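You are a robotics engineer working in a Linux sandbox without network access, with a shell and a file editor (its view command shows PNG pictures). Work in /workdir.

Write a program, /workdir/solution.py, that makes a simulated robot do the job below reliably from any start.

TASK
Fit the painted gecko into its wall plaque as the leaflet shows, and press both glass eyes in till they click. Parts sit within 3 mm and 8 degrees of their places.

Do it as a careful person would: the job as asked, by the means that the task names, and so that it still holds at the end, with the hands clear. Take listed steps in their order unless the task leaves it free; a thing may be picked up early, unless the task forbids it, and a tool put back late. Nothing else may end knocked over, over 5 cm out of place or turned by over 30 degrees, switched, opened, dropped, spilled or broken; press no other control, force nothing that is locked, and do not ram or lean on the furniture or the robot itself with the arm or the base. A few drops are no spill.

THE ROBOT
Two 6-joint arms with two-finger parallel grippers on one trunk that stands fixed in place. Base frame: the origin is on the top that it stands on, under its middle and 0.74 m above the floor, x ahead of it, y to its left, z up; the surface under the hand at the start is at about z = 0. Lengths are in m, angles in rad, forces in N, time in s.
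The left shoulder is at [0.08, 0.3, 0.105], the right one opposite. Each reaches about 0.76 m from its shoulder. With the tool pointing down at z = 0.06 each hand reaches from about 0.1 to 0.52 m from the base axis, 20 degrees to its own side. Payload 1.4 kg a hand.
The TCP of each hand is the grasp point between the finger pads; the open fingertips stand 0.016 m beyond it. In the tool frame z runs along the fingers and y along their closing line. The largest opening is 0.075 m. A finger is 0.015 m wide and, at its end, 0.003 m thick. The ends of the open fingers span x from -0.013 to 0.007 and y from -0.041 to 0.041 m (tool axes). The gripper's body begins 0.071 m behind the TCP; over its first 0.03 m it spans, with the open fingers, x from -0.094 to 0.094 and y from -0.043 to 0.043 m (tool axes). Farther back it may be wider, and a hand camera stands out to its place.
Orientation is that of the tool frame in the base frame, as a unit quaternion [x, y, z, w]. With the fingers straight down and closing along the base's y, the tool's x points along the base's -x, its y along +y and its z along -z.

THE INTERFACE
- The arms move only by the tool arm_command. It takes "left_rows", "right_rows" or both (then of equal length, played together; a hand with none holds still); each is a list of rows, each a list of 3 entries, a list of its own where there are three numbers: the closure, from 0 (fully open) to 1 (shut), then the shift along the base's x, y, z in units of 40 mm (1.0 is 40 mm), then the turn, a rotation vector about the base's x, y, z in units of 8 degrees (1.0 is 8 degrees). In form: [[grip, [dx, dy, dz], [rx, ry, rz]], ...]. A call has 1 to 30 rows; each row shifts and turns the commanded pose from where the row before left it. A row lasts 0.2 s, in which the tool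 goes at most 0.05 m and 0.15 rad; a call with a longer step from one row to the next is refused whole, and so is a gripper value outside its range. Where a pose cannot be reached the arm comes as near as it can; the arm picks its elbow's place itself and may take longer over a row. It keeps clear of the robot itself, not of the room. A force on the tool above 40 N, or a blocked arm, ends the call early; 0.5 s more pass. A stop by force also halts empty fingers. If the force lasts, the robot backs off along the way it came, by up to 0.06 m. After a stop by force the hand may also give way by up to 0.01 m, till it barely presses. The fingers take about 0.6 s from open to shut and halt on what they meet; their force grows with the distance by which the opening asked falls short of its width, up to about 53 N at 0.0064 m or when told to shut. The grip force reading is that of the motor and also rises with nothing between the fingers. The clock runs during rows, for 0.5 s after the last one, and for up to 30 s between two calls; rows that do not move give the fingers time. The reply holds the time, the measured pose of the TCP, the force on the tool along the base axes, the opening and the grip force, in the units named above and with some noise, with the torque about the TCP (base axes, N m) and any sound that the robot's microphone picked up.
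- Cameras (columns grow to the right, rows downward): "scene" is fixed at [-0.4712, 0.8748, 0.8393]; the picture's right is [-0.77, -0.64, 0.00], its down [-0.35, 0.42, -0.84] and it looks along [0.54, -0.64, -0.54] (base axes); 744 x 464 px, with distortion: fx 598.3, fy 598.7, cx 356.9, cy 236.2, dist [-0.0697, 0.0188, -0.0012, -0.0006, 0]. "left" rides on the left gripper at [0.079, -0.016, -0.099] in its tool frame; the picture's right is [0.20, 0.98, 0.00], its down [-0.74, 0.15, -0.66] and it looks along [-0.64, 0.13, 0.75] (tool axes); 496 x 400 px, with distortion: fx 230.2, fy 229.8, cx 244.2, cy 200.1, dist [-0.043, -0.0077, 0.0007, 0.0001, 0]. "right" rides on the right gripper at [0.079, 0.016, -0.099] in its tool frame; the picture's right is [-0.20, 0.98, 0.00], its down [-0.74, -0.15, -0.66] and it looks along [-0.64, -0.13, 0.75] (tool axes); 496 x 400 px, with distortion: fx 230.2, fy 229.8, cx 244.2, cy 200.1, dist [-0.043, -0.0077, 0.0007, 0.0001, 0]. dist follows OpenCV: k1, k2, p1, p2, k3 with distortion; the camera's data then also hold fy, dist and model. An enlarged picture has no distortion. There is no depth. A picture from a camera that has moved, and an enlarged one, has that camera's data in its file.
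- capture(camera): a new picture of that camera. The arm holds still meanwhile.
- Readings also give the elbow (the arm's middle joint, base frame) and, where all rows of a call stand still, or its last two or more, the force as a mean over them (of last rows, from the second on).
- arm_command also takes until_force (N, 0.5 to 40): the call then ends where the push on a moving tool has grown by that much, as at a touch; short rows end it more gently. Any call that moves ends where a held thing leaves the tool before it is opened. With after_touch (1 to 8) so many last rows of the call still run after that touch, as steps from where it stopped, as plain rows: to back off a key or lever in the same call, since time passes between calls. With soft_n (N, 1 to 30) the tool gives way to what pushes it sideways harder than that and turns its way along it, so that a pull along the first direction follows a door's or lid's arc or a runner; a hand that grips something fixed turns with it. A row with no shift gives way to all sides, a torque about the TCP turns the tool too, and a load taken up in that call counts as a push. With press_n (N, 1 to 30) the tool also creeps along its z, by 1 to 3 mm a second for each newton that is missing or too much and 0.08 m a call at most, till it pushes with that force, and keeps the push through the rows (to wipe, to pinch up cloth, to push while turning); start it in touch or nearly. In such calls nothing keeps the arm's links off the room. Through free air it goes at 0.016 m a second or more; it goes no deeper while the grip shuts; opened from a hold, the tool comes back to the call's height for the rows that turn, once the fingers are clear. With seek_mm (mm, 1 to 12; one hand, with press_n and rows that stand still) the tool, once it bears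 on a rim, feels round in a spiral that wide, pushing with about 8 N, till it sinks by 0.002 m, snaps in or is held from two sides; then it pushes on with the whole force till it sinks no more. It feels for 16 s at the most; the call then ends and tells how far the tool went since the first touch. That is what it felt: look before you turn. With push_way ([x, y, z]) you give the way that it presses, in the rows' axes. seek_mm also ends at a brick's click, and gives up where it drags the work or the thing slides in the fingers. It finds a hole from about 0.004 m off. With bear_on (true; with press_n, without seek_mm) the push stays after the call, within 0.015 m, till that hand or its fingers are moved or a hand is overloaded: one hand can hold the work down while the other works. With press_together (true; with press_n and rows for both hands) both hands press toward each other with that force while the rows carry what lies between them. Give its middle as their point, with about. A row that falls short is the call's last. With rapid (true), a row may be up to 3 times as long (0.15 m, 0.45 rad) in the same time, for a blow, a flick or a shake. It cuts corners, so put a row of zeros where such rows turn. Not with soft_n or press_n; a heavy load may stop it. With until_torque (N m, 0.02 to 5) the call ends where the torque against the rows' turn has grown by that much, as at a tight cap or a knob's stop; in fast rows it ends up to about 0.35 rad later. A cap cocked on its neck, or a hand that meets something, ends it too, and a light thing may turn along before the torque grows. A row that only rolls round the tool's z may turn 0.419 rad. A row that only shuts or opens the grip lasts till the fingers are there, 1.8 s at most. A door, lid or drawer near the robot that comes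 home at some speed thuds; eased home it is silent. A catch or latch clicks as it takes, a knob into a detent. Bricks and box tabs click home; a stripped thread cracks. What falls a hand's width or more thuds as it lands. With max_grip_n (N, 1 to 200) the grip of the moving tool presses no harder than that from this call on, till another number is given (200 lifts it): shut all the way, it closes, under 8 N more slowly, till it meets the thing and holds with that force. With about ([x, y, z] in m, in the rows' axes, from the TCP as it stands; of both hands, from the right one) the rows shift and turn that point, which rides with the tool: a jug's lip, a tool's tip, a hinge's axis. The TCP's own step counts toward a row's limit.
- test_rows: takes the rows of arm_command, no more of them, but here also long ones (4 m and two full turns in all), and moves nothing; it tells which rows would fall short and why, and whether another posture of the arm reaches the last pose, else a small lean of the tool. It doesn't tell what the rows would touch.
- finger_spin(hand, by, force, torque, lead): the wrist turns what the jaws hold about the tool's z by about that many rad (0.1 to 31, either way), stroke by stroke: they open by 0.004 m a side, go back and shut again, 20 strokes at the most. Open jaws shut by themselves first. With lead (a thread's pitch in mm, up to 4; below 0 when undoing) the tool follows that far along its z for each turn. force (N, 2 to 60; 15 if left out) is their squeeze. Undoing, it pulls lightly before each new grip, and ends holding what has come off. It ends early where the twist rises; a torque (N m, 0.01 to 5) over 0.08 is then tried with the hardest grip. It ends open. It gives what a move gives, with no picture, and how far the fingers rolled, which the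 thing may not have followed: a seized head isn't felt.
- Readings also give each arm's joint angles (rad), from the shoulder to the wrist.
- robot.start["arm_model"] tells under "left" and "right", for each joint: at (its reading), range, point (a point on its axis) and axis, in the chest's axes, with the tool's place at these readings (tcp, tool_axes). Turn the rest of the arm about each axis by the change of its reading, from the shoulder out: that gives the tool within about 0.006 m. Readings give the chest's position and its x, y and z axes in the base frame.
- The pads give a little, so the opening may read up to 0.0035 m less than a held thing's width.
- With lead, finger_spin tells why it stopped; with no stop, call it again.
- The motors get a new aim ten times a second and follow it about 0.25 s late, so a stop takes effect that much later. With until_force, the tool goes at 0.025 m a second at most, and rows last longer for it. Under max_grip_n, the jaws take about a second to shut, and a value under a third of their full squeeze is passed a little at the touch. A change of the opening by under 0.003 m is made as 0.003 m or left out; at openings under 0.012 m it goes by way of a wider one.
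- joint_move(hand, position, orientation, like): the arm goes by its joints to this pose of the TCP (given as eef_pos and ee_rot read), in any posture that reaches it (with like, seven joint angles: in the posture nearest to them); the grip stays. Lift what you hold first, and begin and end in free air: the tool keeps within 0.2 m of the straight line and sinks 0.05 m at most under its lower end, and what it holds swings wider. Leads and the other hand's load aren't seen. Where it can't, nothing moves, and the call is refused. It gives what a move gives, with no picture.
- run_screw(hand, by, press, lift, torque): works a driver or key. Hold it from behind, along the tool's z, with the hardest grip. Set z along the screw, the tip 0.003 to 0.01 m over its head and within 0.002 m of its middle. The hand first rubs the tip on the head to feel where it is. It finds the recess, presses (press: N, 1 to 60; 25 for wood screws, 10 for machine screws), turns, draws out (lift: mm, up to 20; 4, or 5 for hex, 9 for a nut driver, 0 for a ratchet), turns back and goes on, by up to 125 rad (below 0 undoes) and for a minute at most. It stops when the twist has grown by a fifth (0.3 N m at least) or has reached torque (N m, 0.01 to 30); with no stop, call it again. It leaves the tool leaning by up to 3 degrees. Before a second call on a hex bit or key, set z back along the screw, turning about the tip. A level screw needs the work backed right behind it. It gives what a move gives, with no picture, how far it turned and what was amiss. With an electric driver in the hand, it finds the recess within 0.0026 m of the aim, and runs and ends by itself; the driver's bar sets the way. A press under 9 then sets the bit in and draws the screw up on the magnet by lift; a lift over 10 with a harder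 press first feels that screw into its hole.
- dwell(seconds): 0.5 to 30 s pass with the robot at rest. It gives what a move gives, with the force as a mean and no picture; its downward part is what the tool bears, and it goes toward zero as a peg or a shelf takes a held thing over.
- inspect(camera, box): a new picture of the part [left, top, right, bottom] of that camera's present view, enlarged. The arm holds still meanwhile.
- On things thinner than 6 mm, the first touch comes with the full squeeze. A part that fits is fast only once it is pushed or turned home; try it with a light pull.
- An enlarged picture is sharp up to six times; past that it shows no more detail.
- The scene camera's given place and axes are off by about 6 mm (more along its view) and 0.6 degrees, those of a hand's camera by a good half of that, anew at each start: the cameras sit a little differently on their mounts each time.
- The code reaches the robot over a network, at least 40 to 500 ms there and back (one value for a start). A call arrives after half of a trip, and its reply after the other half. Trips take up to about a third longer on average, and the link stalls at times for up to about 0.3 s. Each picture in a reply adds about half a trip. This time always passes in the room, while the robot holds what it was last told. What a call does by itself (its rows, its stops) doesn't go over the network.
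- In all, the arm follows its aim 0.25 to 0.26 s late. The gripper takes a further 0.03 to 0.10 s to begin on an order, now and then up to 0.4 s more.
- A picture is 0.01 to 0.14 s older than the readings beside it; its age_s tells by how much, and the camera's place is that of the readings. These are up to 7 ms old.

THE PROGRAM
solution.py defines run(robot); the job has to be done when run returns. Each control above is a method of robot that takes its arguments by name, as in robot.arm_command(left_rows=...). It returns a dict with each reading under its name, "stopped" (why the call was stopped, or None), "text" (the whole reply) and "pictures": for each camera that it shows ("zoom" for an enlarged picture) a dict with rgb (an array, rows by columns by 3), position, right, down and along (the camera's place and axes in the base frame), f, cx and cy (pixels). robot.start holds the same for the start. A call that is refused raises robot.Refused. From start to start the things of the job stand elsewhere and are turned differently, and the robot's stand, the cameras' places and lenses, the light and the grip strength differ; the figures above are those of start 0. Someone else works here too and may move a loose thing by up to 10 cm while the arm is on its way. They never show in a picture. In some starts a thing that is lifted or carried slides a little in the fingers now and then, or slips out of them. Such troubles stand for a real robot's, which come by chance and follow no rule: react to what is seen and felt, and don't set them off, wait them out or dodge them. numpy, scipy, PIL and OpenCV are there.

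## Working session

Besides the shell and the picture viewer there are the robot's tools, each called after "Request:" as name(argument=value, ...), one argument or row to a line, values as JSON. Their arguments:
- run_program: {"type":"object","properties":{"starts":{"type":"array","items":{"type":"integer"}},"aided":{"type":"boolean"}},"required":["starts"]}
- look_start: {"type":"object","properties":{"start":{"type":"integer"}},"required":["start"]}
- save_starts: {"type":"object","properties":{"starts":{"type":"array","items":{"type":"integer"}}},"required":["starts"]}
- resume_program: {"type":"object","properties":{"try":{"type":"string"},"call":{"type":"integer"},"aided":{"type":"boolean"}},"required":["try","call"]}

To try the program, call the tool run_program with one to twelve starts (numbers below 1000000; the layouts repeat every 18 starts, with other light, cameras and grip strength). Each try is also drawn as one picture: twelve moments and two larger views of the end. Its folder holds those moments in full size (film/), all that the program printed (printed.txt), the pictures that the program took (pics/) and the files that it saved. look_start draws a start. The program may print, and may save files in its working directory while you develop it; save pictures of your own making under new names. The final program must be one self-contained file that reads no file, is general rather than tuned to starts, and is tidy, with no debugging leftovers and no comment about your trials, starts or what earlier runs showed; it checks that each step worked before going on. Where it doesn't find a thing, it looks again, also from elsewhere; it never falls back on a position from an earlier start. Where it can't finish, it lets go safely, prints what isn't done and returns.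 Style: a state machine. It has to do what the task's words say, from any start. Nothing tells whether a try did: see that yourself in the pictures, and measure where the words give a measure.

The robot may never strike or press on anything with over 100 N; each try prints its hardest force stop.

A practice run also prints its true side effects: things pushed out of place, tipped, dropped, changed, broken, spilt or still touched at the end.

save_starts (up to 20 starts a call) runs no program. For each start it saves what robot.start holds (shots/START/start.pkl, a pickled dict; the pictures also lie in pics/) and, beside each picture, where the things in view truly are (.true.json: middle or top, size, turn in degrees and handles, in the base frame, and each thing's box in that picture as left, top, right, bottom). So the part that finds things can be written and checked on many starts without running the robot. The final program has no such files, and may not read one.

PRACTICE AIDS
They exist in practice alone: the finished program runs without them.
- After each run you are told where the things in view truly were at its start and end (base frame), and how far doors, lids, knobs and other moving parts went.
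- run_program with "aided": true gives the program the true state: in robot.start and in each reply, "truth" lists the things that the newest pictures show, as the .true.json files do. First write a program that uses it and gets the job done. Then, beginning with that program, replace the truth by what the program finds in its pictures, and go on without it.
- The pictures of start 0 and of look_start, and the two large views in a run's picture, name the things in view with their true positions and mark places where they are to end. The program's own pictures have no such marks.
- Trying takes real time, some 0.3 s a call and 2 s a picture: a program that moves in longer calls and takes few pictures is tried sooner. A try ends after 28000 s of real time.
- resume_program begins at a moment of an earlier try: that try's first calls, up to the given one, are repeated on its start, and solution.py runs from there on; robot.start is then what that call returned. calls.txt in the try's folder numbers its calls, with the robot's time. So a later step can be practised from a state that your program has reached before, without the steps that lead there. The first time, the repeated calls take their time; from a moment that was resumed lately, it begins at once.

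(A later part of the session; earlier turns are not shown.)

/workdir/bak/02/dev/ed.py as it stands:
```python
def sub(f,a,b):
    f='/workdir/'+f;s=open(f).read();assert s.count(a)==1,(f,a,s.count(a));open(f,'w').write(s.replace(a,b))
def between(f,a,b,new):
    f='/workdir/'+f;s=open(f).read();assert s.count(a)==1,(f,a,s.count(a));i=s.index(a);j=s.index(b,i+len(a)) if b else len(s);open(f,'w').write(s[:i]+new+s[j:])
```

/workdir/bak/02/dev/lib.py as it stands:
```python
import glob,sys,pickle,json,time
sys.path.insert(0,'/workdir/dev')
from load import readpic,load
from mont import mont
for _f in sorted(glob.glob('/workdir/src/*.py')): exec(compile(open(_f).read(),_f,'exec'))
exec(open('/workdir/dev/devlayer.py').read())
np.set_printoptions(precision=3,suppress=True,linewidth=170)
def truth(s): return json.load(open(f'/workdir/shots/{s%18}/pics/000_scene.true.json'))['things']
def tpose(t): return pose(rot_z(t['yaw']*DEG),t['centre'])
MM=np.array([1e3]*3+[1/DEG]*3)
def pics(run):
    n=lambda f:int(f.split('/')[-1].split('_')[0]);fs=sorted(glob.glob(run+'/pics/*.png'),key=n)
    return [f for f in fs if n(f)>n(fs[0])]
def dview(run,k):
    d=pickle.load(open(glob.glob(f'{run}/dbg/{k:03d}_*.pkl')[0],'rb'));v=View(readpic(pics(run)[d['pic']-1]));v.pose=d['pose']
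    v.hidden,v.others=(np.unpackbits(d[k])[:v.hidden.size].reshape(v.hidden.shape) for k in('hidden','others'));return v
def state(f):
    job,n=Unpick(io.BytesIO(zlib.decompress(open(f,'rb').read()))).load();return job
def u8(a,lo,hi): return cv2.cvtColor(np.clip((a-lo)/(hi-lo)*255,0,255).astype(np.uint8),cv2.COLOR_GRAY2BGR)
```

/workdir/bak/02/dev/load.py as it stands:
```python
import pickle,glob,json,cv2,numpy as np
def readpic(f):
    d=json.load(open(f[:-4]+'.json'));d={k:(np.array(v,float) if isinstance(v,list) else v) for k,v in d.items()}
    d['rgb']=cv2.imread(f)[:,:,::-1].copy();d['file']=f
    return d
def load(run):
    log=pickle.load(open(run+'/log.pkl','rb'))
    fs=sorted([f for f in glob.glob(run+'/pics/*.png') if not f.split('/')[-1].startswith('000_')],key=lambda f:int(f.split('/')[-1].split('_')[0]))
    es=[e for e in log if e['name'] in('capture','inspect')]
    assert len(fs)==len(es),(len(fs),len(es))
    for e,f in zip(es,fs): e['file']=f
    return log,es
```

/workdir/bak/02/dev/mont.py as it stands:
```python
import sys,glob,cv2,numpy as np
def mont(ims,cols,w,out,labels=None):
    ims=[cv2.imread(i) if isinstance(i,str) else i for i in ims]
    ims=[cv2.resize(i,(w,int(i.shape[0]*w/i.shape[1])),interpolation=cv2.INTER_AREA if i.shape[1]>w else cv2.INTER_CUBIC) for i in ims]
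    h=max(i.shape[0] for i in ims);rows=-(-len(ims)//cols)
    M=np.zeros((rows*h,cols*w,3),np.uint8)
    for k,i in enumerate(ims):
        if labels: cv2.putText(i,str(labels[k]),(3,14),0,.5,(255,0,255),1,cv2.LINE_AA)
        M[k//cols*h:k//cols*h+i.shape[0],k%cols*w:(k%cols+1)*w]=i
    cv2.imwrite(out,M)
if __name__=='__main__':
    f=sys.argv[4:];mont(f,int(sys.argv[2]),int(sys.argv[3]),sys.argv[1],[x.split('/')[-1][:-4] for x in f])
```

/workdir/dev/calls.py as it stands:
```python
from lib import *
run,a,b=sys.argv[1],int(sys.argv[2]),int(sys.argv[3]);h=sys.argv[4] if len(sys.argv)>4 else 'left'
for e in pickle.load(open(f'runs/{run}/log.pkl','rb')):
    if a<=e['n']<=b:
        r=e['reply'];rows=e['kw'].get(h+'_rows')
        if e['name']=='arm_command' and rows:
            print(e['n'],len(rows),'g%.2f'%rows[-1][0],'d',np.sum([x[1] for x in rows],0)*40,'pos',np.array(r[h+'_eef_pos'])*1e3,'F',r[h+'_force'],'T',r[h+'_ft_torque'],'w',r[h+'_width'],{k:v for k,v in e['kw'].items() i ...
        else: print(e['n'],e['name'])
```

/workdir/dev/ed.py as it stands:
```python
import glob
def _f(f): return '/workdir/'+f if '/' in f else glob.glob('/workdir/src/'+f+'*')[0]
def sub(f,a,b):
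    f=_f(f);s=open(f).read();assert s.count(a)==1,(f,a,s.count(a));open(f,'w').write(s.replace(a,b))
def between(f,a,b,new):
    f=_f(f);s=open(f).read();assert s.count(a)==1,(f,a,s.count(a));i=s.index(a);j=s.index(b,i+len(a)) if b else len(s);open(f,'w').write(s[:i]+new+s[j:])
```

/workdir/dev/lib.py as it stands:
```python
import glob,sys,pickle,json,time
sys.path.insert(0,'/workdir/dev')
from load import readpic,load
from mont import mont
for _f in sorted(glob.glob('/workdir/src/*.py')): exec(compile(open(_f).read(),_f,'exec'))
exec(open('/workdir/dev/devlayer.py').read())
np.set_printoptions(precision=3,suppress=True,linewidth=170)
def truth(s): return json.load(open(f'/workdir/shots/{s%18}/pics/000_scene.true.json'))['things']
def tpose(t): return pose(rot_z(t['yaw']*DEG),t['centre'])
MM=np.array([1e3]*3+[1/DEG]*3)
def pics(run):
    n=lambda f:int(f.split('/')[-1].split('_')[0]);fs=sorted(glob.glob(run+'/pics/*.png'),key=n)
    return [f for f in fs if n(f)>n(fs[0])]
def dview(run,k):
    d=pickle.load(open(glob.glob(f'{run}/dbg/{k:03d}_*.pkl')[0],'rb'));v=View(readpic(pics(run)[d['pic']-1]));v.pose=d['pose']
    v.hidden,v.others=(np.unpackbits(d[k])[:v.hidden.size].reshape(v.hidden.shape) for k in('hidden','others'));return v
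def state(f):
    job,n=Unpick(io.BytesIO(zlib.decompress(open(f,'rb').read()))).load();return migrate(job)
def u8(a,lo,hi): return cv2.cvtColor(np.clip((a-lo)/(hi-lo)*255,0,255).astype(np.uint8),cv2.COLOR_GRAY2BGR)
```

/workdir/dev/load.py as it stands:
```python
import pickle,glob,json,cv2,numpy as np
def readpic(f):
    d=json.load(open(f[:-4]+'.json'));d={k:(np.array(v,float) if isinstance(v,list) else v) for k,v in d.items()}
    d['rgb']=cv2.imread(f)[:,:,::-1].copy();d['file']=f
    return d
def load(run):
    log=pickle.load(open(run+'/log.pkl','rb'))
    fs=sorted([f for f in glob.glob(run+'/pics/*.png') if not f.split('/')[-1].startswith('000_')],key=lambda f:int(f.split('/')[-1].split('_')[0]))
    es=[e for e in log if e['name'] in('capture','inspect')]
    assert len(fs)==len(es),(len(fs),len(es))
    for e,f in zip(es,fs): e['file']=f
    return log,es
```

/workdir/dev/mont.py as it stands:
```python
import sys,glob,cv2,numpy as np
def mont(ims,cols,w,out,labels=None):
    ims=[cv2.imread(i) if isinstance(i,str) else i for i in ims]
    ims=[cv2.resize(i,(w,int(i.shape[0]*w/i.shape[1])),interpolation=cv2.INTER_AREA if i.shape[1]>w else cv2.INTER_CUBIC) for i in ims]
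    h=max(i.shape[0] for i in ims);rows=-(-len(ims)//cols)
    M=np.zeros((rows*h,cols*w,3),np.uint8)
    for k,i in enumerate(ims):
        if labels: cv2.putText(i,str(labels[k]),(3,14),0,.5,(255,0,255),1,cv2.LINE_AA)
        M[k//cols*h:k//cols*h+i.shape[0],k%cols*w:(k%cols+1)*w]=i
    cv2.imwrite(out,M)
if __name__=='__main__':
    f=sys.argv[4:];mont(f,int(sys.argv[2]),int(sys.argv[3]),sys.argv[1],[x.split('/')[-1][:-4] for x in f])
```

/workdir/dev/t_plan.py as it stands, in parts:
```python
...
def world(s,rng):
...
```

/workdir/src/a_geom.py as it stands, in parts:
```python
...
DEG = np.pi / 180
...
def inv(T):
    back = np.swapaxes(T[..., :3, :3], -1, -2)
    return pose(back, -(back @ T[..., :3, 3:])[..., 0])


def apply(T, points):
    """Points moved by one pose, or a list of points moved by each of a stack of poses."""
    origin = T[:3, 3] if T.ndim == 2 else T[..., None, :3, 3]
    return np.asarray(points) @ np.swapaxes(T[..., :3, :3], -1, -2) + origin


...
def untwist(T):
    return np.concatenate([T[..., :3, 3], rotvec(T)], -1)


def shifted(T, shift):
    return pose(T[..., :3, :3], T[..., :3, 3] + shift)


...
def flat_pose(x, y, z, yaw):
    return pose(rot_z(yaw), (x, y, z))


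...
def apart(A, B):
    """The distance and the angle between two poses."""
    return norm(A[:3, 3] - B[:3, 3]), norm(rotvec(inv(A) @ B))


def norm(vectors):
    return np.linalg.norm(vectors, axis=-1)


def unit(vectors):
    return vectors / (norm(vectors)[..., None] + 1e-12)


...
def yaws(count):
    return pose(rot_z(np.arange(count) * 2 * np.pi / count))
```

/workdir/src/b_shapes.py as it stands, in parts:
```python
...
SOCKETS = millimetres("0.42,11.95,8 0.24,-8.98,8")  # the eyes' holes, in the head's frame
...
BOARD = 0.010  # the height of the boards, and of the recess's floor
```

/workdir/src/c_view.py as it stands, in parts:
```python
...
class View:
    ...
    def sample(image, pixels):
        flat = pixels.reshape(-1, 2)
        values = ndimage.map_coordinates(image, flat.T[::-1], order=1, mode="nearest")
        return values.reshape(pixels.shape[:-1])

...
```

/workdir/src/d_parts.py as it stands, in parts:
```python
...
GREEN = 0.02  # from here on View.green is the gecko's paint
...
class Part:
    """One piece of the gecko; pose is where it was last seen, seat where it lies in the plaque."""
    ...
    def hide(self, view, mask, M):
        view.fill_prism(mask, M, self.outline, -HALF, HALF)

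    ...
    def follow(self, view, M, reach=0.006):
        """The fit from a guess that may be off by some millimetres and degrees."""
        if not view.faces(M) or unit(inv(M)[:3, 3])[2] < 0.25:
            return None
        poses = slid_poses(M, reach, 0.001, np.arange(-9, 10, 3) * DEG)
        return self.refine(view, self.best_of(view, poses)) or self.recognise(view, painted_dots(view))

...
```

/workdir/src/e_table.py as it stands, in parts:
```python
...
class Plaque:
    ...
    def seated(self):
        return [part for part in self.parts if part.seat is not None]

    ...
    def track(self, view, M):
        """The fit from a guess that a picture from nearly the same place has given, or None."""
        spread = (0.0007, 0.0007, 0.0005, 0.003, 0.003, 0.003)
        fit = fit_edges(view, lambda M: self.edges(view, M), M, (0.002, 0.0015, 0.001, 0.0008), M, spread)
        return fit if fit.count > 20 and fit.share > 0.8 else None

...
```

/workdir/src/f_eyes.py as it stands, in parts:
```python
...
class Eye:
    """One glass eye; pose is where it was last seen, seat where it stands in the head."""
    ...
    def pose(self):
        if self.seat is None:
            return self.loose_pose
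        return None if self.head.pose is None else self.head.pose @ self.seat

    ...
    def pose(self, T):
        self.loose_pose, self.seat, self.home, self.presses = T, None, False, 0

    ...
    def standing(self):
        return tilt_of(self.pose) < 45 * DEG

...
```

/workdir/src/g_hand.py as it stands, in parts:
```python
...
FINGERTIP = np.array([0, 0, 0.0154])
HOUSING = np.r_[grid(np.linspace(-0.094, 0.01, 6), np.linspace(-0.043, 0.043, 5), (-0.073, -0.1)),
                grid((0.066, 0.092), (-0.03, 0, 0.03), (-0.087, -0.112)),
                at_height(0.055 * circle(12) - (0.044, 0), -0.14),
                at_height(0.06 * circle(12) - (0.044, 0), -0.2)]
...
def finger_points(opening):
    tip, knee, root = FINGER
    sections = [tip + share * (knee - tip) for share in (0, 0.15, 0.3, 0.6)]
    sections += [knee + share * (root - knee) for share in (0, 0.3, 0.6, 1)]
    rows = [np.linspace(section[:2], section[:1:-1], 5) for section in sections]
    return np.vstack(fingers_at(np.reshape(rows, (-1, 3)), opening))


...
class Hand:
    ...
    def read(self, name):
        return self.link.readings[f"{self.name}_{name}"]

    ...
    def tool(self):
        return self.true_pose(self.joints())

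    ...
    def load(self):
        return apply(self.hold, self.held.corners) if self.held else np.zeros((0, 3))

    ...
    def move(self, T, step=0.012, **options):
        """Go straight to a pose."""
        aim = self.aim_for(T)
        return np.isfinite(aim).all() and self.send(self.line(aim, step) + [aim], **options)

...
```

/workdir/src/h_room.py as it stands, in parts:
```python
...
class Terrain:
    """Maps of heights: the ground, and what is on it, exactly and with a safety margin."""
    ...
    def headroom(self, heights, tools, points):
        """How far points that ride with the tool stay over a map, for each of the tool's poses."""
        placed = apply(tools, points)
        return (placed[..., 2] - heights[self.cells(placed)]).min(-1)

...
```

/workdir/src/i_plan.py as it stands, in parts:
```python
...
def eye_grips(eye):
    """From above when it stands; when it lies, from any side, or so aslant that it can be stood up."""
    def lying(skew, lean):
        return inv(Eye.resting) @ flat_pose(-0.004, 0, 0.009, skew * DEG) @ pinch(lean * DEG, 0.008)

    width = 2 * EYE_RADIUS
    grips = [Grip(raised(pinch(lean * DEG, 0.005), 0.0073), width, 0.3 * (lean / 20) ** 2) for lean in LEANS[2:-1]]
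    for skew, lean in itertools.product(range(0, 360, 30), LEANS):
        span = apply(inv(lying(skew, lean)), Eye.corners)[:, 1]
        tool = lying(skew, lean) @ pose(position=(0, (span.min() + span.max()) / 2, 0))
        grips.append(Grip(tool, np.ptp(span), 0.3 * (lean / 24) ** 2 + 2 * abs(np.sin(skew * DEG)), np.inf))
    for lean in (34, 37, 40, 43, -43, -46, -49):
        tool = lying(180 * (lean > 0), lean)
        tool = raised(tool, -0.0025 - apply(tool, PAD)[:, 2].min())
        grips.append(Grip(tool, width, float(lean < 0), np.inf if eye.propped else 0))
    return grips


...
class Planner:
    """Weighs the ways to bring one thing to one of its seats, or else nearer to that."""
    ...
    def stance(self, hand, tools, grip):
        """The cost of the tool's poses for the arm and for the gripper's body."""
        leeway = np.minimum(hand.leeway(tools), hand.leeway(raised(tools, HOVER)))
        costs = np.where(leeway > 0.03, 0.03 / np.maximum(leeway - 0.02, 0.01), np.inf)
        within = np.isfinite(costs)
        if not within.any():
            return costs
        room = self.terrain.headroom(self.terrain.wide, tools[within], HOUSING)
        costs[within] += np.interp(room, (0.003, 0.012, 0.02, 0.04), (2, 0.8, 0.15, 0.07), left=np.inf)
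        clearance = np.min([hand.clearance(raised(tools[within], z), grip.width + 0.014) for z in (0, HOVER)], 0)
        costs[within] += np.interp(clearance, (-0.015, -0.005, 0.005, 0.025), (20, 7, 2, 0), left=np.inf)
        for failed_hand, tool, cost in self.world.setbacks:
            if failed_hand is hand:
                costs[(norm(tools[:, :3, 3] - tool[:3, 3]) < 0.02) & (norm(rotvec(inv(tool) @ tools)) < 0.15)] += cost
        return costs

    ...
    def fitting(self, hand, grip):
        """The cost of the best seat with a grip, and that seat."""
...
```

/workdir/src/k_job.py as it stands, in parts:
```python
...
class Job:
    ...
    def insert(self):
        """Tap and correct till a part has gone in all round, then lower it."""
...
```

View /workdir/v/a.png

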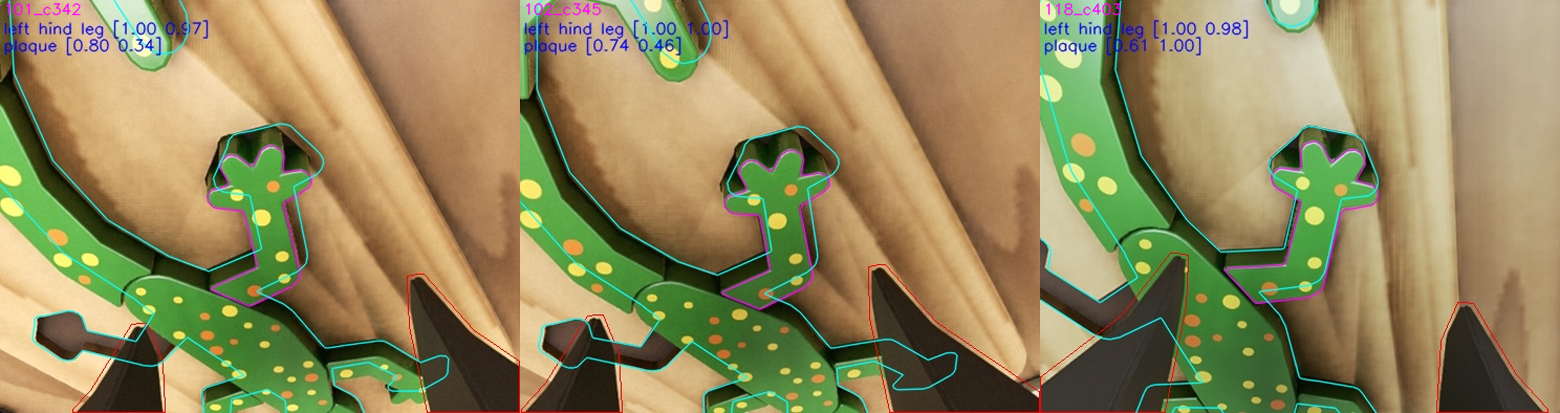

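```bash
cd /workdir; sed -n 75,188p src/d_parts.py; cat > /tmp/a.py <<'E'
import sys;sys.path.insert(0,'dev')
from lib import *
run='runs/026_start374'
j=state(run+'/state/0341_CHECK.pkl');w=j.world
for p in w.plaque.seated(): print(p.name,untwist(inv(p.place)@p.seat)*MM)
for k in (101,102):
    v=dview(run,k);part=j.thing
    f=part.follow(v,inv(v.pose)@part.pose);part.hide(v,v.others,f.M)
    for name,g in (('track',w.plaque.track(v,inv(v.pose)@w.bearing[1])),('follow',w.plaque.follow(v,inv(v.pose)@w.plaque.pose))):
        print(k,name,g and (untwist(inv(part.place)@inv(g.M)@f.M)*MM,[int(c) for c in g.counts],np.round(g.shares,2),round(g.share,2)))
E
python3 /tmp/a.py; grep "SEAT" runs/026_start374/log.txt | head -12;  python3 dev/calls.py 026_start376 364 370 left | cut -c1-250
```

```text
        self.triples = np.vstack([np.roll(triples, k, 1) for k in range(3)])

    def alike(self):
        return self.pose[None]

    def on_edge(self):
        return tilt_of(self.pose) > 60 * DEG

    def hide(self, view, mask, M):
        view.fill_prism(mask, M, self.outline, -HALF, HALF)

    def skyline(self, view, M, paint):
        """Which points of the top's outline have nothing green behind them."""
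        beyond = self.rim + self.outward * max(0.0012, 2.5 * M[2, 3] / view.focal[0])
        away = ((inv(M)[:2, 3] - self.rim) * self.outward).sum(1) < 0
        return away & view.open_at(view.pixels(apply(M, at_height(beyond, HALF))), paint)

    def own_skyline(self, view, M):
        paint = view.others.copy()
        self.hide(view, paint, M)
        return self.skyline(view, M, paint)

    def edges(self, view, M):
        sky = self.own_skyline(view, M)
        return [upright_edges(self.rings, self.inward, HALF, view.red, 14, 0.3),
                upright_edges(self.rim[sky], -self.outward[sky], HALF - 0.0004, view.leaf, 12, 0.7)]

    def landmarks(self, view, plaque, paint):
        """The dots and the outline of the fitted part in the plaque's frame, but for those lost in glare."""
        M, groups = plaque @ self.seat, []
        sky = self.skyline(view, M, paint)
        for points, normals, side, z, *measuring in (
                (self.rings, self.inward, -1, HALF, view.red, 14, 0.6),
                (self.rim[sky], -self.outward[sky], 1, HALF - 0.0004, view.leaf, 12, 1.0)):
            beside = view.pixels(apply(M, at_height(points + side * 0.0012 * normals, HALF)))
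            keep = view.sample(view.green, beside) > GREEN
            groups.append(upright_edges(apply(self.seat, at_height(points[keep], 0))[:, :2],
                                        normals[keep] @ self.seat[:2, :2].T, BOARD + z, *measuring))
        return groups

    def best_of(self, view, poses):
        """Of many similar poses, the one whose paint and dots match the picture best."""
        inside = (self.rim - 0.0015 * self.outward)[::2]
        inside = inside[(norm(inside[:, None] - self.dots) > self.radii + 0.001).all(1)]
        outside = (self.rim + 0.002 * self.outward)[self.own_skyline(view, poses[len(poses) // 2])][::2]
        weights = np.r_[np.ones(len(inside)), -np.ones(len(outside)), np.full(len(self.dots), -6)]
        image = blur(np.clip(view.green / GREEN - 0.8, -1, 1), 0.0004 * view.focal[0] / poses[0, 2, 3])
        probes = at_height(np.r_[inside, outside, self.dots], HALF)
        return poses[score_poses(view, image, poses, probes, weights).argmax()]

    def refine(self, view, M, spread=(0.01,) * 3 + (0.3,) * 3):
        """The fit from a close guess, or None unless dots and outline, or many dots, agree."""
        fit = fit_edges(view, lambda M: self.edges(view, M), M, (0.002, 0.0015, 0.001, 0.0007), M, spread)
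        dots, outline = fit.shares
        both = fit.counts[0] >= 20 and fit.counts[1] >= 10 and dots > 0.7 and outline > 0.55
        return fit if both or fit.counts[0] >= 44 and dots > 0.92 else None

    def follow(self, view, M, reach=0.006):
        """The fit from a guess that may be off by some millimetres and degrees."""
        if not view.faces(M) or unit(inv(M)[:3, 3])[2] < 0.25:
            return None
        poses = slid_poses(M, reach, 0.001, np.arange(-9, 10, 3) * DEG)
        return self.refine(view, self.best_of(view, poses)) or self.recognise(view, painted_dots(view))

    def follow_held(self, view, M):
        return self.follow(view, M, 0.004)

    def matches(self, view, spots):
        """Likely pairings of the dots with spots on a level, from triangles that fit rigidly."""
        seen = triangles(spots, 4, 0.05)
        if not len(seen):
            return
        own = np.linalg.inv(self.dots[self.triples[:, 1:]] - self.dots[self.triples[:, :1]])
        maps = own[:, None] @ (spots[seen[:, 1:]] - spots[seen[:, :1]])
        rays = unit(at_height(spots[seen[:, 0]], 0.02) - view.pose[:3, 3])[:, :2]
        metric = maps @ (np.eye(2) - rays[:, :, None] * rays[:, None]) @ maps.swapaxes(-1, -2)
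        least, most = np.moveaxis(np.sqrt(abs(np.linalg.eigvalsh(metric))), -1, 0)
        i, j = np.nonzero((abs(most - 1) < 0.2) & (least > 0.25))
        if not len(i):
            return
        offsets = self.dots - self.dots[self.triples[i, :1]]
        misses, nearest = KDTree(spots).query(offsets @ maps[i, j] + spots[seen[j, :1]])
        merit = np.maximum(1 - (misses / (0.0015 + 0.04 * norm(offsets))) ** 2, 0)
        tried = set()
        for k in np.argsort(0.5 * abs(most[i, j] - 1) - merit.sum(1))[:40]:
            paired = np.flatnonzero(merit[k] > 0)
            key = (*paired, *nearest[k, paired])
            if len(paired) >= max(3, min(len(self.dots) // 2 + 1, 7)) and key not in tried:
                tried.add(key)
                yield paired, nearest[k, paired]

    def recognise(self, view, pixels):
        """Find the part anywhere in the picture by the pattern of the dots at these pixels."""
        if len(pixels) < 3:
            return None
        rays = view.rays(pixels)
        ideal = rays[:, :2] / rays[:, 2:]
        paint = np.clip(view.green / GREEN - 0.8, -1, 1)
        inside = at_height(self.rim - 0.002 * self.outward, HALF)
        guesses = []
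        for own, seen in itertools.islice(self.matches(view, view.on_level(pixels, 0.02)[:, :2]), 12):
            lens = (at_height(self.dots[own], 0), ideal[seen], np.eye(3), None)
            if len(own) == 3:
                _, turns, shifts = cv2.solveP3P(*lens, flags=cv2.SOLVEPNP_AP3P)
            else:
                _, turns, shifts, _ = cv2.solvePnPGeneric(*lens, flags=cv2.SOLVEPNP_IPPE)
            for turn, shift in zip(turns, shifts):
                M = twist(np.r_[shift.ravel(), turn.ravel()]) @ pose(position=-HALF * UP)
                if np.isfinite(M).all() and -0.04 < (view.pose @ M)[2, 3] < 0.12:
                    covered = score_poses(view, paint, M[None], inside, np.ones(len(inside)))[0]
                    guesses.append((len(own) / len(self.dots) + covered / len(inside), M))
        guesses.sort(key=lambda guess: -guess[0])
        fits = [self.refine(view, M) for merit, M in guesses[:4] if merit > 0.8]
        return max(filter(None, fits), key=lambda fit: sum(fit.shares), default=None)
body [ 0.71   0.48   0.     0.     0.    -0.047]
head [-0.58   0.361  0.     0.     0.     0.052]
thick tail [-0.86   0.488  0.     0.     0.     0.197]
curled tail [-0.533 -0.718  0.     0.     0.    -0.191]
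left front leg [-0.136 -0.216  0.     0.     0.     0.739]
right front leg [-0.12  -0.809  0.     0.     0.    -0.443]
101 track None
101 follow (array([-1.024,  4.012, -4.634,  0.651,  1.131,  1.065]), [61, 59, 272, 32, 0, 0, 65, 33, 8, 2, 24, 20, 19, 0], array([0.8 , 0.34, 0.85, 0.34, 0.  , 0.  , 0.66, 0.97, 0.25, 0.  , 0.12, 0.65, 0.42, 0.  ]), np.float64(0.69))
102 track None
102 follow (array([-0.863,  0.655, -1.888,  1.3  , -0.308, -0.556]), [43, 46, 252, 23, 0, 0, 65, 33, 17, 22, 5, 0, 10, 0], array([0.67, 0.33, 0.68, 0.09, 0.  , 0.  , 1.  , 1.  , 1.  , 1.  , 0.2 , 0.  , 0.3 , 0.  ]), np.float64(0.69))
102 t155 SEAT raw body [0.96 0.52 -0.33 -0.03 -0.18 -0.05]
102 t155 SEAT body [0.71 0.48 0.00 -0.03 -0.18 -0.05] -0.0024
134 t202 SEAT raw head [-0.06 0.36 -0.69 -0.61 -0.30 0.05]
134 t202 SEAT head [-0.58 0.36 0.00 -0.61 -0.30 0.05] -0.0049
187 t295 SEAT raw thick tail [-0.06 0.23 1.17 -0.46 -0.62 0.20]
187 t295 SEAT thick tail [-0.86 0.49 0.00 -0.46 -0.62 0.20] 0.0082
217 t345 SEAT raw curled tail [-0.64 -0.14 -0.74 -0.21 0.18 -0.19]
217 t345 SEAT curled tail [-0.53 -0.72 0.00 -0.21 0.18 -0.19] -0.0052
246 t387 SEAT raw left front leg [-0.12 -0.21 -0.03 0.49 0.18 0.74]
246 t387 SEAT left front leg [-0.14 -0.22 0.00 0.49 0.18 0.74] -0.0002
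307 t495 SEAT raw right front leg [0.08 -0.93 -0.43 -0.29 -0.07 -0.44]
307 t495 SEAT right front leg [-0.12 -0.81 0.00 -0.29 -0.07 -0.44] -0.0027
364 2 g0.65 d [ 0.581 -2.643 -0.741] pos [287.4 216.8  47.6] F [-0.4, 1.5, 0.2] T [0.01, 0.0, -0.02] w 0.0254 {}  
365 3 g0.65 d [  0.   0. -10.] pos [288.6 215.7  38.7] F [0.6, 0.2, 0.5] T [0.05, 0.03, -0.01] w 0.0254 {}  
366 2 g0.65 d [-1.267  0.384 -0.279] pos [286.4 215.8  37.1] F [1.7, -0.7, 0.4] T [0.01, 0.02, 0.04] w 0.0254 {}  
367 2 g0.65 d [0.528 0.229 0.975] pos [286.4 216.3  37.1] F [-0.3, -0.5, -0.1] T [-0.02, 0.0, 0.06] w 0.0254 {}  
368 2 g0.65 d [ 0.532 -0.151  0.971] pos [287.5 216.6  38. ] F [1.1, -2.5, 0.1] T [0.03, 0.07, 0.07] w 0.0254 {}  
369 8 g0.65 d [0. 0. 0.] pos [288.3 214.9  34.4] F [0.2, 0.3, 4.9] T [-0.47, -0.18, 0.03] w 0.0254 {'press_n': 3, 'push_way': [0, 0, -1]}  
370 5 g0.65 d [ 0.  0. 45.] pos [287.6 215.7  69.8] F [-0.2, -0.6, -0.7] T [-0.01, -0.03, 0.01] w 0.0254 {}  
```

```bash
cd /workdir; cat > dev/t_seat.py <<'E'
from lib import *
from multiprocessing import Pool
def cases():
    for run in sorted(glob.glob('runs/02[5-9]*')):
        for f in sorted(glob.glob(run+'/state/*_CHECK.pkl')):
            n=int(f.split('/')[-1][:4]);g=glob.glob(run+'/dbg/*_c%d.pkl'%(n+1))
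            if g: yield run,f,int(g[0].split('/')[-1][:3])
base=Part.landmarks
def variant(cap,sig):
    def landmarks(self,view,plaque,paint):
        groups=base(self,view,plaque,paint)
        for g in groups:
            if cap and len(g.points)>cap:
                k=np.random.default_rng(0).permutation(len(g.points))[:cap]
                g.points,g.tangents,g.normals=g.points[k],g.tangents[k],g.normals[k]
            g.sigma*=sig
        return groups
    return landmarks
V=[(0,1),(72,1),(72,2),(48,3),(72,4)]
def one(c):
    cv2.setNumThreads(1)
    run,f,k=c;j=state(f);w=j.world;part=j.thing
    if not isinstance(part,Part) or not j.move.final or not w.plaque.seated(): return None
    v=dview(run,k);f=part.follow(v,inv(v.pose)@part.pose)
    if f is None: return None
    part.hide(v,v.others,f.M);out=[]
    for var in V:
        Part.landmarks=variant(*var)
        g=w.plaque.track(v,inv(v.pose)@w.bearing[1]) if np.less(apart(w.bearing[0],j.hand.tool()),(.06,.15)).all() else None
        tr=g is not None
        g=g or w.plaque.follow(v,inv(v.pose)@w.plaque.pose)
        if g is None: out.append([np.nan]*5);continue
        seat,lens=inv(g.M)@f.M,inv(g.M)[:3,3];st=(BOARD-lens[2])/(seat[2,3]-lens[2])-1
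        o=inv(part.place)@shifted(seat,st*(seat[:3,3]-lens))
        out.append([abs(st)*100,norm(o[:3,3])*1e3,np.ptp(apply(o,part.sole)[:,2])*1e3,g.share,tr])
    return out
if __name__=='__main__':
    R=np.array([r for r in Pool(2).map(one,list(cases()),4) if r],float);print(R.shape)
    for i,var in enumerate(V):
        r=R[:,i];print(var,'none',np.isnan(r[:,0]).sum(),*[n+str(np.nanpercentile(r[:,c],[50,90,98,100]).round(2)) for c,n in enumerate(('stretch%','off','ptp'))],'share',np.nanpercentile(r[:,3],[5,50]).round(2),'tracked',np.nansum(r[:,4]))
E
time python3 dev/t_seat.py
```

```text
(114, 5, 5)
(0, 1) none 0 stretch%[0.46 1.01 2.51 3.39] off[0.62 1.18 1.91 2.68] ptp[0.55 1.34 2.12 2.75] share [0.66 0.87] tracked 73.0
(72, 1) none 0 stretch%[0.38 0.84 1.55 2.61] off[0.57 0.97 1.34 1.64] ptp[0.5  1.21 1.61 1.85] share [0.78 0.87] tracked 97.0
(72, 2) none 0 stretch%[0.35 0.83 1.48 1.85] off[0.53 0.86 1.26 1.65] ptp[0.51 1.11 1.75 1.97] share [0.77 0.86] tracked 91.0
(48, 3) none 0 stretch%[0.31 0.79 1.26 1.78] off[0.53 0.84 1.14 1.64] ptp[0.44 1.   1.57 1.89] share [0.75 0.87] tracked 96.0
(72, 4) none 1 stretch%[0.31 0.79 1.28 1.78] off[0.52 0.85 1.29 2.01] ptp[0.42 1.01 1.55 1.99] share [0.74 0.85] tracked 87.0
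real	0m19.411s
user	0m36.322s
sys	0m1.476s
```

```bash
cd /workdir; cat > /tmp/e.py <<'E'
import sys;sys.path.insert(0,'dev')
from ed import *
sub('d_parts','''        """The dots and the outline of the fitted part in the plaque's frame, but for those lost in glare."""
''','''        """A sample of the fitted part's dots and outline in the plaque's frame, clear of glare.

        A part has some play in the recess, so none may outweigh the others.
        """
''')
sub('d_parts','view.red, 14, 0.6),','view.red, 14, 1.2),')
sub('d_parts','view.leaf, 12, 1.0)):','view.leaf, 12, 2.0)):')
sub('d_parts','''            keep = view.sample(view.green, beside) > GREEN
''','''            keep = np.flatnonzero(view.sample(view.green, beside) > GREEN)
            keep = np.random.default_rng(0).permutation(keep)[:60]
''')
sub('g_hand','np.linspace(-0.043, 0.043, 5), (-0.073, -0.1)),','np.linspace(-0.043, 0.043, 5), (-0.058, -0.1)),')
sub('i_plan','(0.003, 0.012, 0.02, 0.04), (2, 0.8, 0.15, 0.07)','(0.003, 0.006, 0.012, 0.04), (2, 0.8, 0.25, 0.07)')
sub('i_plan','(34, 37, 40, 43, -43, -46, -49)','(31, 34, 37, 40, -43, -46, -49)')
sub('dev/t_seat.py','V=[(0,1),(72,1),(72,2),(48,3),(72,4)]','V=[(0,1)]')
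E
python3 /tmp/e.py; python3 dev/t_seat.py; cat > /tmp/a.py <<'E'
import sys;sys.path.insert(0,'dev')
from t_plan import *
import t_plan
for s in range(18):
    rng=np.random.default_rng(s);w=world(s,rng)
    for p in w.parts: p.pose=w.plaque.pose@p.place
    if not w.eyes: continue
    e=w.eyes[0];e.pose=flat_pose(.3,.3,.01,0)@Eye.resting
    seats=np.concatenate([w.parts[1].pose@pose(position=SOCKETS[i])@yaws(36) for i in (0,1)])
    P=Planner(w,e,seats)
    print(s,' | '.join(' '.join('%4.1f'%P.fitting(h,g)[0] for g in P.grips[-7:]) for h in w.hands))
E
python3 /tmp/a.py; grep -h "plan eye .* final" runs/02[4-6]*/log.txt | awk '{print $8}' | sort | uniq -c
```

```text
(114, 1, 5)
(0, 1) none 0 stretch%[0.32 0.82 1.48 1.76] off[0.53 0.86 1.26 1.64] ptp[0.49 1.05 1.73 1.97] share [0.77 0.87] tracked 98.0
0  0.6  0.3  0.2  0.2  0.5  0.4  0.3 |  1.0  0.7  0.6  0.6  0.8  0.8  0.7
1  0.6  0.3  0.2  0.2  0.6  0.6  0.3 |  1.8  1.5  1.4  1.3  1.7  1.7  1.7
2  0.6  0.3  0.2  0.2  2.0  0.6  0.3 |  1.8  1.5  1.4  1.4  3.5  2.1  1.8
3  0.6  0.3  0.2  0.2  1.0  0.6  0.3 |  1.3  1.0  0.9  0.9  1.2  1.2  1.1
4  0.6  0.3  0.2  0.2  2.0  0.6  0.3 |  3.1  2.7  2.7  2.6  3.0  3.0  2.9
5  0.6  0.3  0.2  0.2  1.5  0.6  0.3 |  2.1  1.7  1.7  1.6  1.9  1.9  1.9
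6  0.7  0.3  0.2  0.2  2.0  0.6  0.3 |  4.6  4.2  4.2  4.2  4.4  4.4  4.4
7  0.6  0.3  0.2  0.2  2.0  0.6  0.3 |  4.6  4.3  4.2  4.2  4.4  4.4  4.4
8  0.6  0.3  0.2  0.2  2.0  0.6  0.3 |  4.6  4.3  4.3  4.2  4.6  4.5  4.5
9  0.6  0.3  0.2  0.2  0.4  0.3  0.3 |  0.9  0.6  0.5  0.5  0.7  0.7  0.6
11  0.6  0.3  0.2  0.2  2.0  0.6  0.3 |  4.6  4.3  4.3  4.2  4.6  4.7  4.7
12  0.6  0.3  0.2  0.2  2.0  0.6  0.3 |  4.5  4.2  4.1  4.1  4.4  4.4  4.3
13  0.6  0.3  0.2  0.2  2.0  0.6  0.3 |  4.6  4.3  4.3  4.2  4.6  4.8  5.4
14  0.7  0.3  0.2  0.2  2.0  0.6  0.3 |  4.7  4.3  4.3  4.2  4.6  4.5  4.5
15  0.6  0.3  0.2  0.2  0.7  0.6  0.3 |  1.4  1.0  1.0  0.9  1.4  1.3  1.3
16  0.6  0.3  0.2  0.2  0.4  0.4  0.3 |  1.7  1.3  1.3  1.2  1.6  1.6  1.5
17  0.6  0.3  0.2  0.2  2.0  0.6  0.3 |  3.8  3.4  3.4  3.3  3.7  3.6  3.6
     26 lean-12
     40 lean0
      4 lean12
     16 lean34
     17 lean37
     14 lean40
```

```bash
cd /workdir; cat > /tmp/a.py <<'E'
import sys;sys.path.insert(0,'dev')
from lib import *
for run in sorted(glob.glob('runs/02[3-6]*')):
    L=open(run+'/log.txt').read().splitlines();log=None
    for f in sorted(glob.glob(run+'/state/*_GRASP.pkl')):
        j=state(f)
        if not isinstance(j.thing,Eye) or j.thing.standing(): continue
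        lean=np.arcsin(j.move.pick[2,0])/DEG
        if lean<30: continue
        n=int(f.split('/')[-1][:4]);g=[l for l in L if ' ground ' in l and n<int(l.split()[0])<n+16]
        if not g: continue
        log=log or {e['n']:e for e in pickle.load(open(run+'/log.pkl','rb'))}
        r=log[int(g[0].split()[0])]['reply'];h=j.hand;h.link.readings=r;T=h.tool();t=Terrain(j.world,without=j.thing)
        F=np.array(r[h.name+'_force']);Q=np.array(r[h.name+'_ft_torque']);back=-unit(T[:3,0]*(1,1,0))
        lever=np.array([-Q[1],Q[0],0])/F[2]@back
        print(run[5:],n,'lean %.0f room %.1f tips %.1f lever %.0f F %.1f'%(lean,t.headroom(t.exact,T,HOUSING)*1e3,t.headroom(t.exact,T,finger_points(.026))*1e3,lever*1e3,F[2]),g[0].split('ground')[1][:28])
E
python3 /tmp/a.py
```

```text
023_start8 554 lean 34 room 12.2 tips 1.9 lever 24 F 5.2  [0.57 0.76 0.71] [-1.30 1.5
024_start14 376 lean 34 room 14.6 tips 2.6 lever 13 F 4.6  [0.41 0.05 1.09] [0.80 1.00
024_start15 362 lean 37 room 7.4 tips 3.1 lever 25 F 4.6  [0.28 -0.30 2.12] [0.90 -2.
024_start16 340 lean 34 room 4.0 tips 8.2 lever 130 F 3.9  [0.19 -0.63 7.18] [0.90 -0.
024_start16 355 lean 34 room 4.2 tips 8.5 lever 106 F 6.4  [-0.76 -0.31 7.28] [-0.10 -
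024_start9 420 lean 40 room 11.9 tips 2.0 lever 105 F 5.3  [-0.45 0.86 0.89] [-1.00 0.
025_start0 348 lean 40 room 4.3 tips 5.3 lever -55 F 0.4  [0.24 -0.92 3.57] [-0.3000 
025_start1 350 lean 37 room 8.6 tips 3.3 lever 11 F 4.7  [-0.53 -0.04 1.28] [-0.60 0
025_start13 404 lean 37 room 17.9 tips 3.0 lever 25 F 3.5  [1.45 1.22 2.00] [1.60 1.40
025_start17 409 lean 34 room 14.3 tips 3.0 lever 19 F 5.5  [-0.85 0.25 1.98] [-1.40 -0
025_start2 357 lean 40 room 11.5 tips 2.5 lever 15 F 3.5  [0.07 0.19 1.27] [0.30 0.70
025_start4 405 lean 40 room 13.3 tips 3.6 lever 116 F 5.1  [0.16 1.65 2.33] [0.40 -0.6
026_start365 356 lean 37 room 18.4 tips 2.8 lever 13 F 3.9  [1.10 0.03 1.78] [0.40 1.10
026_start366 390 lean 34 room 23.3 tips 2.2 lever 8 F 3.4  [-0.3500 0.6299 0.4662] [0.
026_start367 463 lean 40 room 10.8 tips 2.3 lever 19 F 4.5  [-0.12 -0.27 1.03] [-1.50 0
026_start369 435 lean 40 room 10.7 tips 1.5 lever 88 F 6.1  [1.97 0.22 0.28] [-0.10 0.2
026_start370 432 lean 37 room 17.2 tips 1.8 lever 31 F 4.9  [-0.02 0.86 0.66] [-1.80 0.
026_start371 507 lean 37 room 5.2 tips 2.5 lever 8 F 2.8  [0.88 -0.53 0.61] [2.10 2.9
026_start372 430 lean 34 room 9.5 tips 3.3 lever 20 F 3.7  [0.75 -0.40 2.46] [0.70 -1.
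026_start374 455 lean 37 room 7.8 tips 2.3 lever 14 F 4.7  [0.2387 0.1524 0.2361] [0.1
026_start375 367 lean 37 room 7.0 tips 2.9 lever 18 F 4.7  [0.20 -0.22 1.64] [0.40 -0.
026_start376 361 lean 34 room 3.5 tips 7.1 lever 103 F 4.9  [1.24 -1.13 6.00] [0.20 0.3
026_start376 396 lean 40 room 10.7 tips 1.7 lever 18 F 3.7  [0.1417 -0.0208 0.4394] [-0
```

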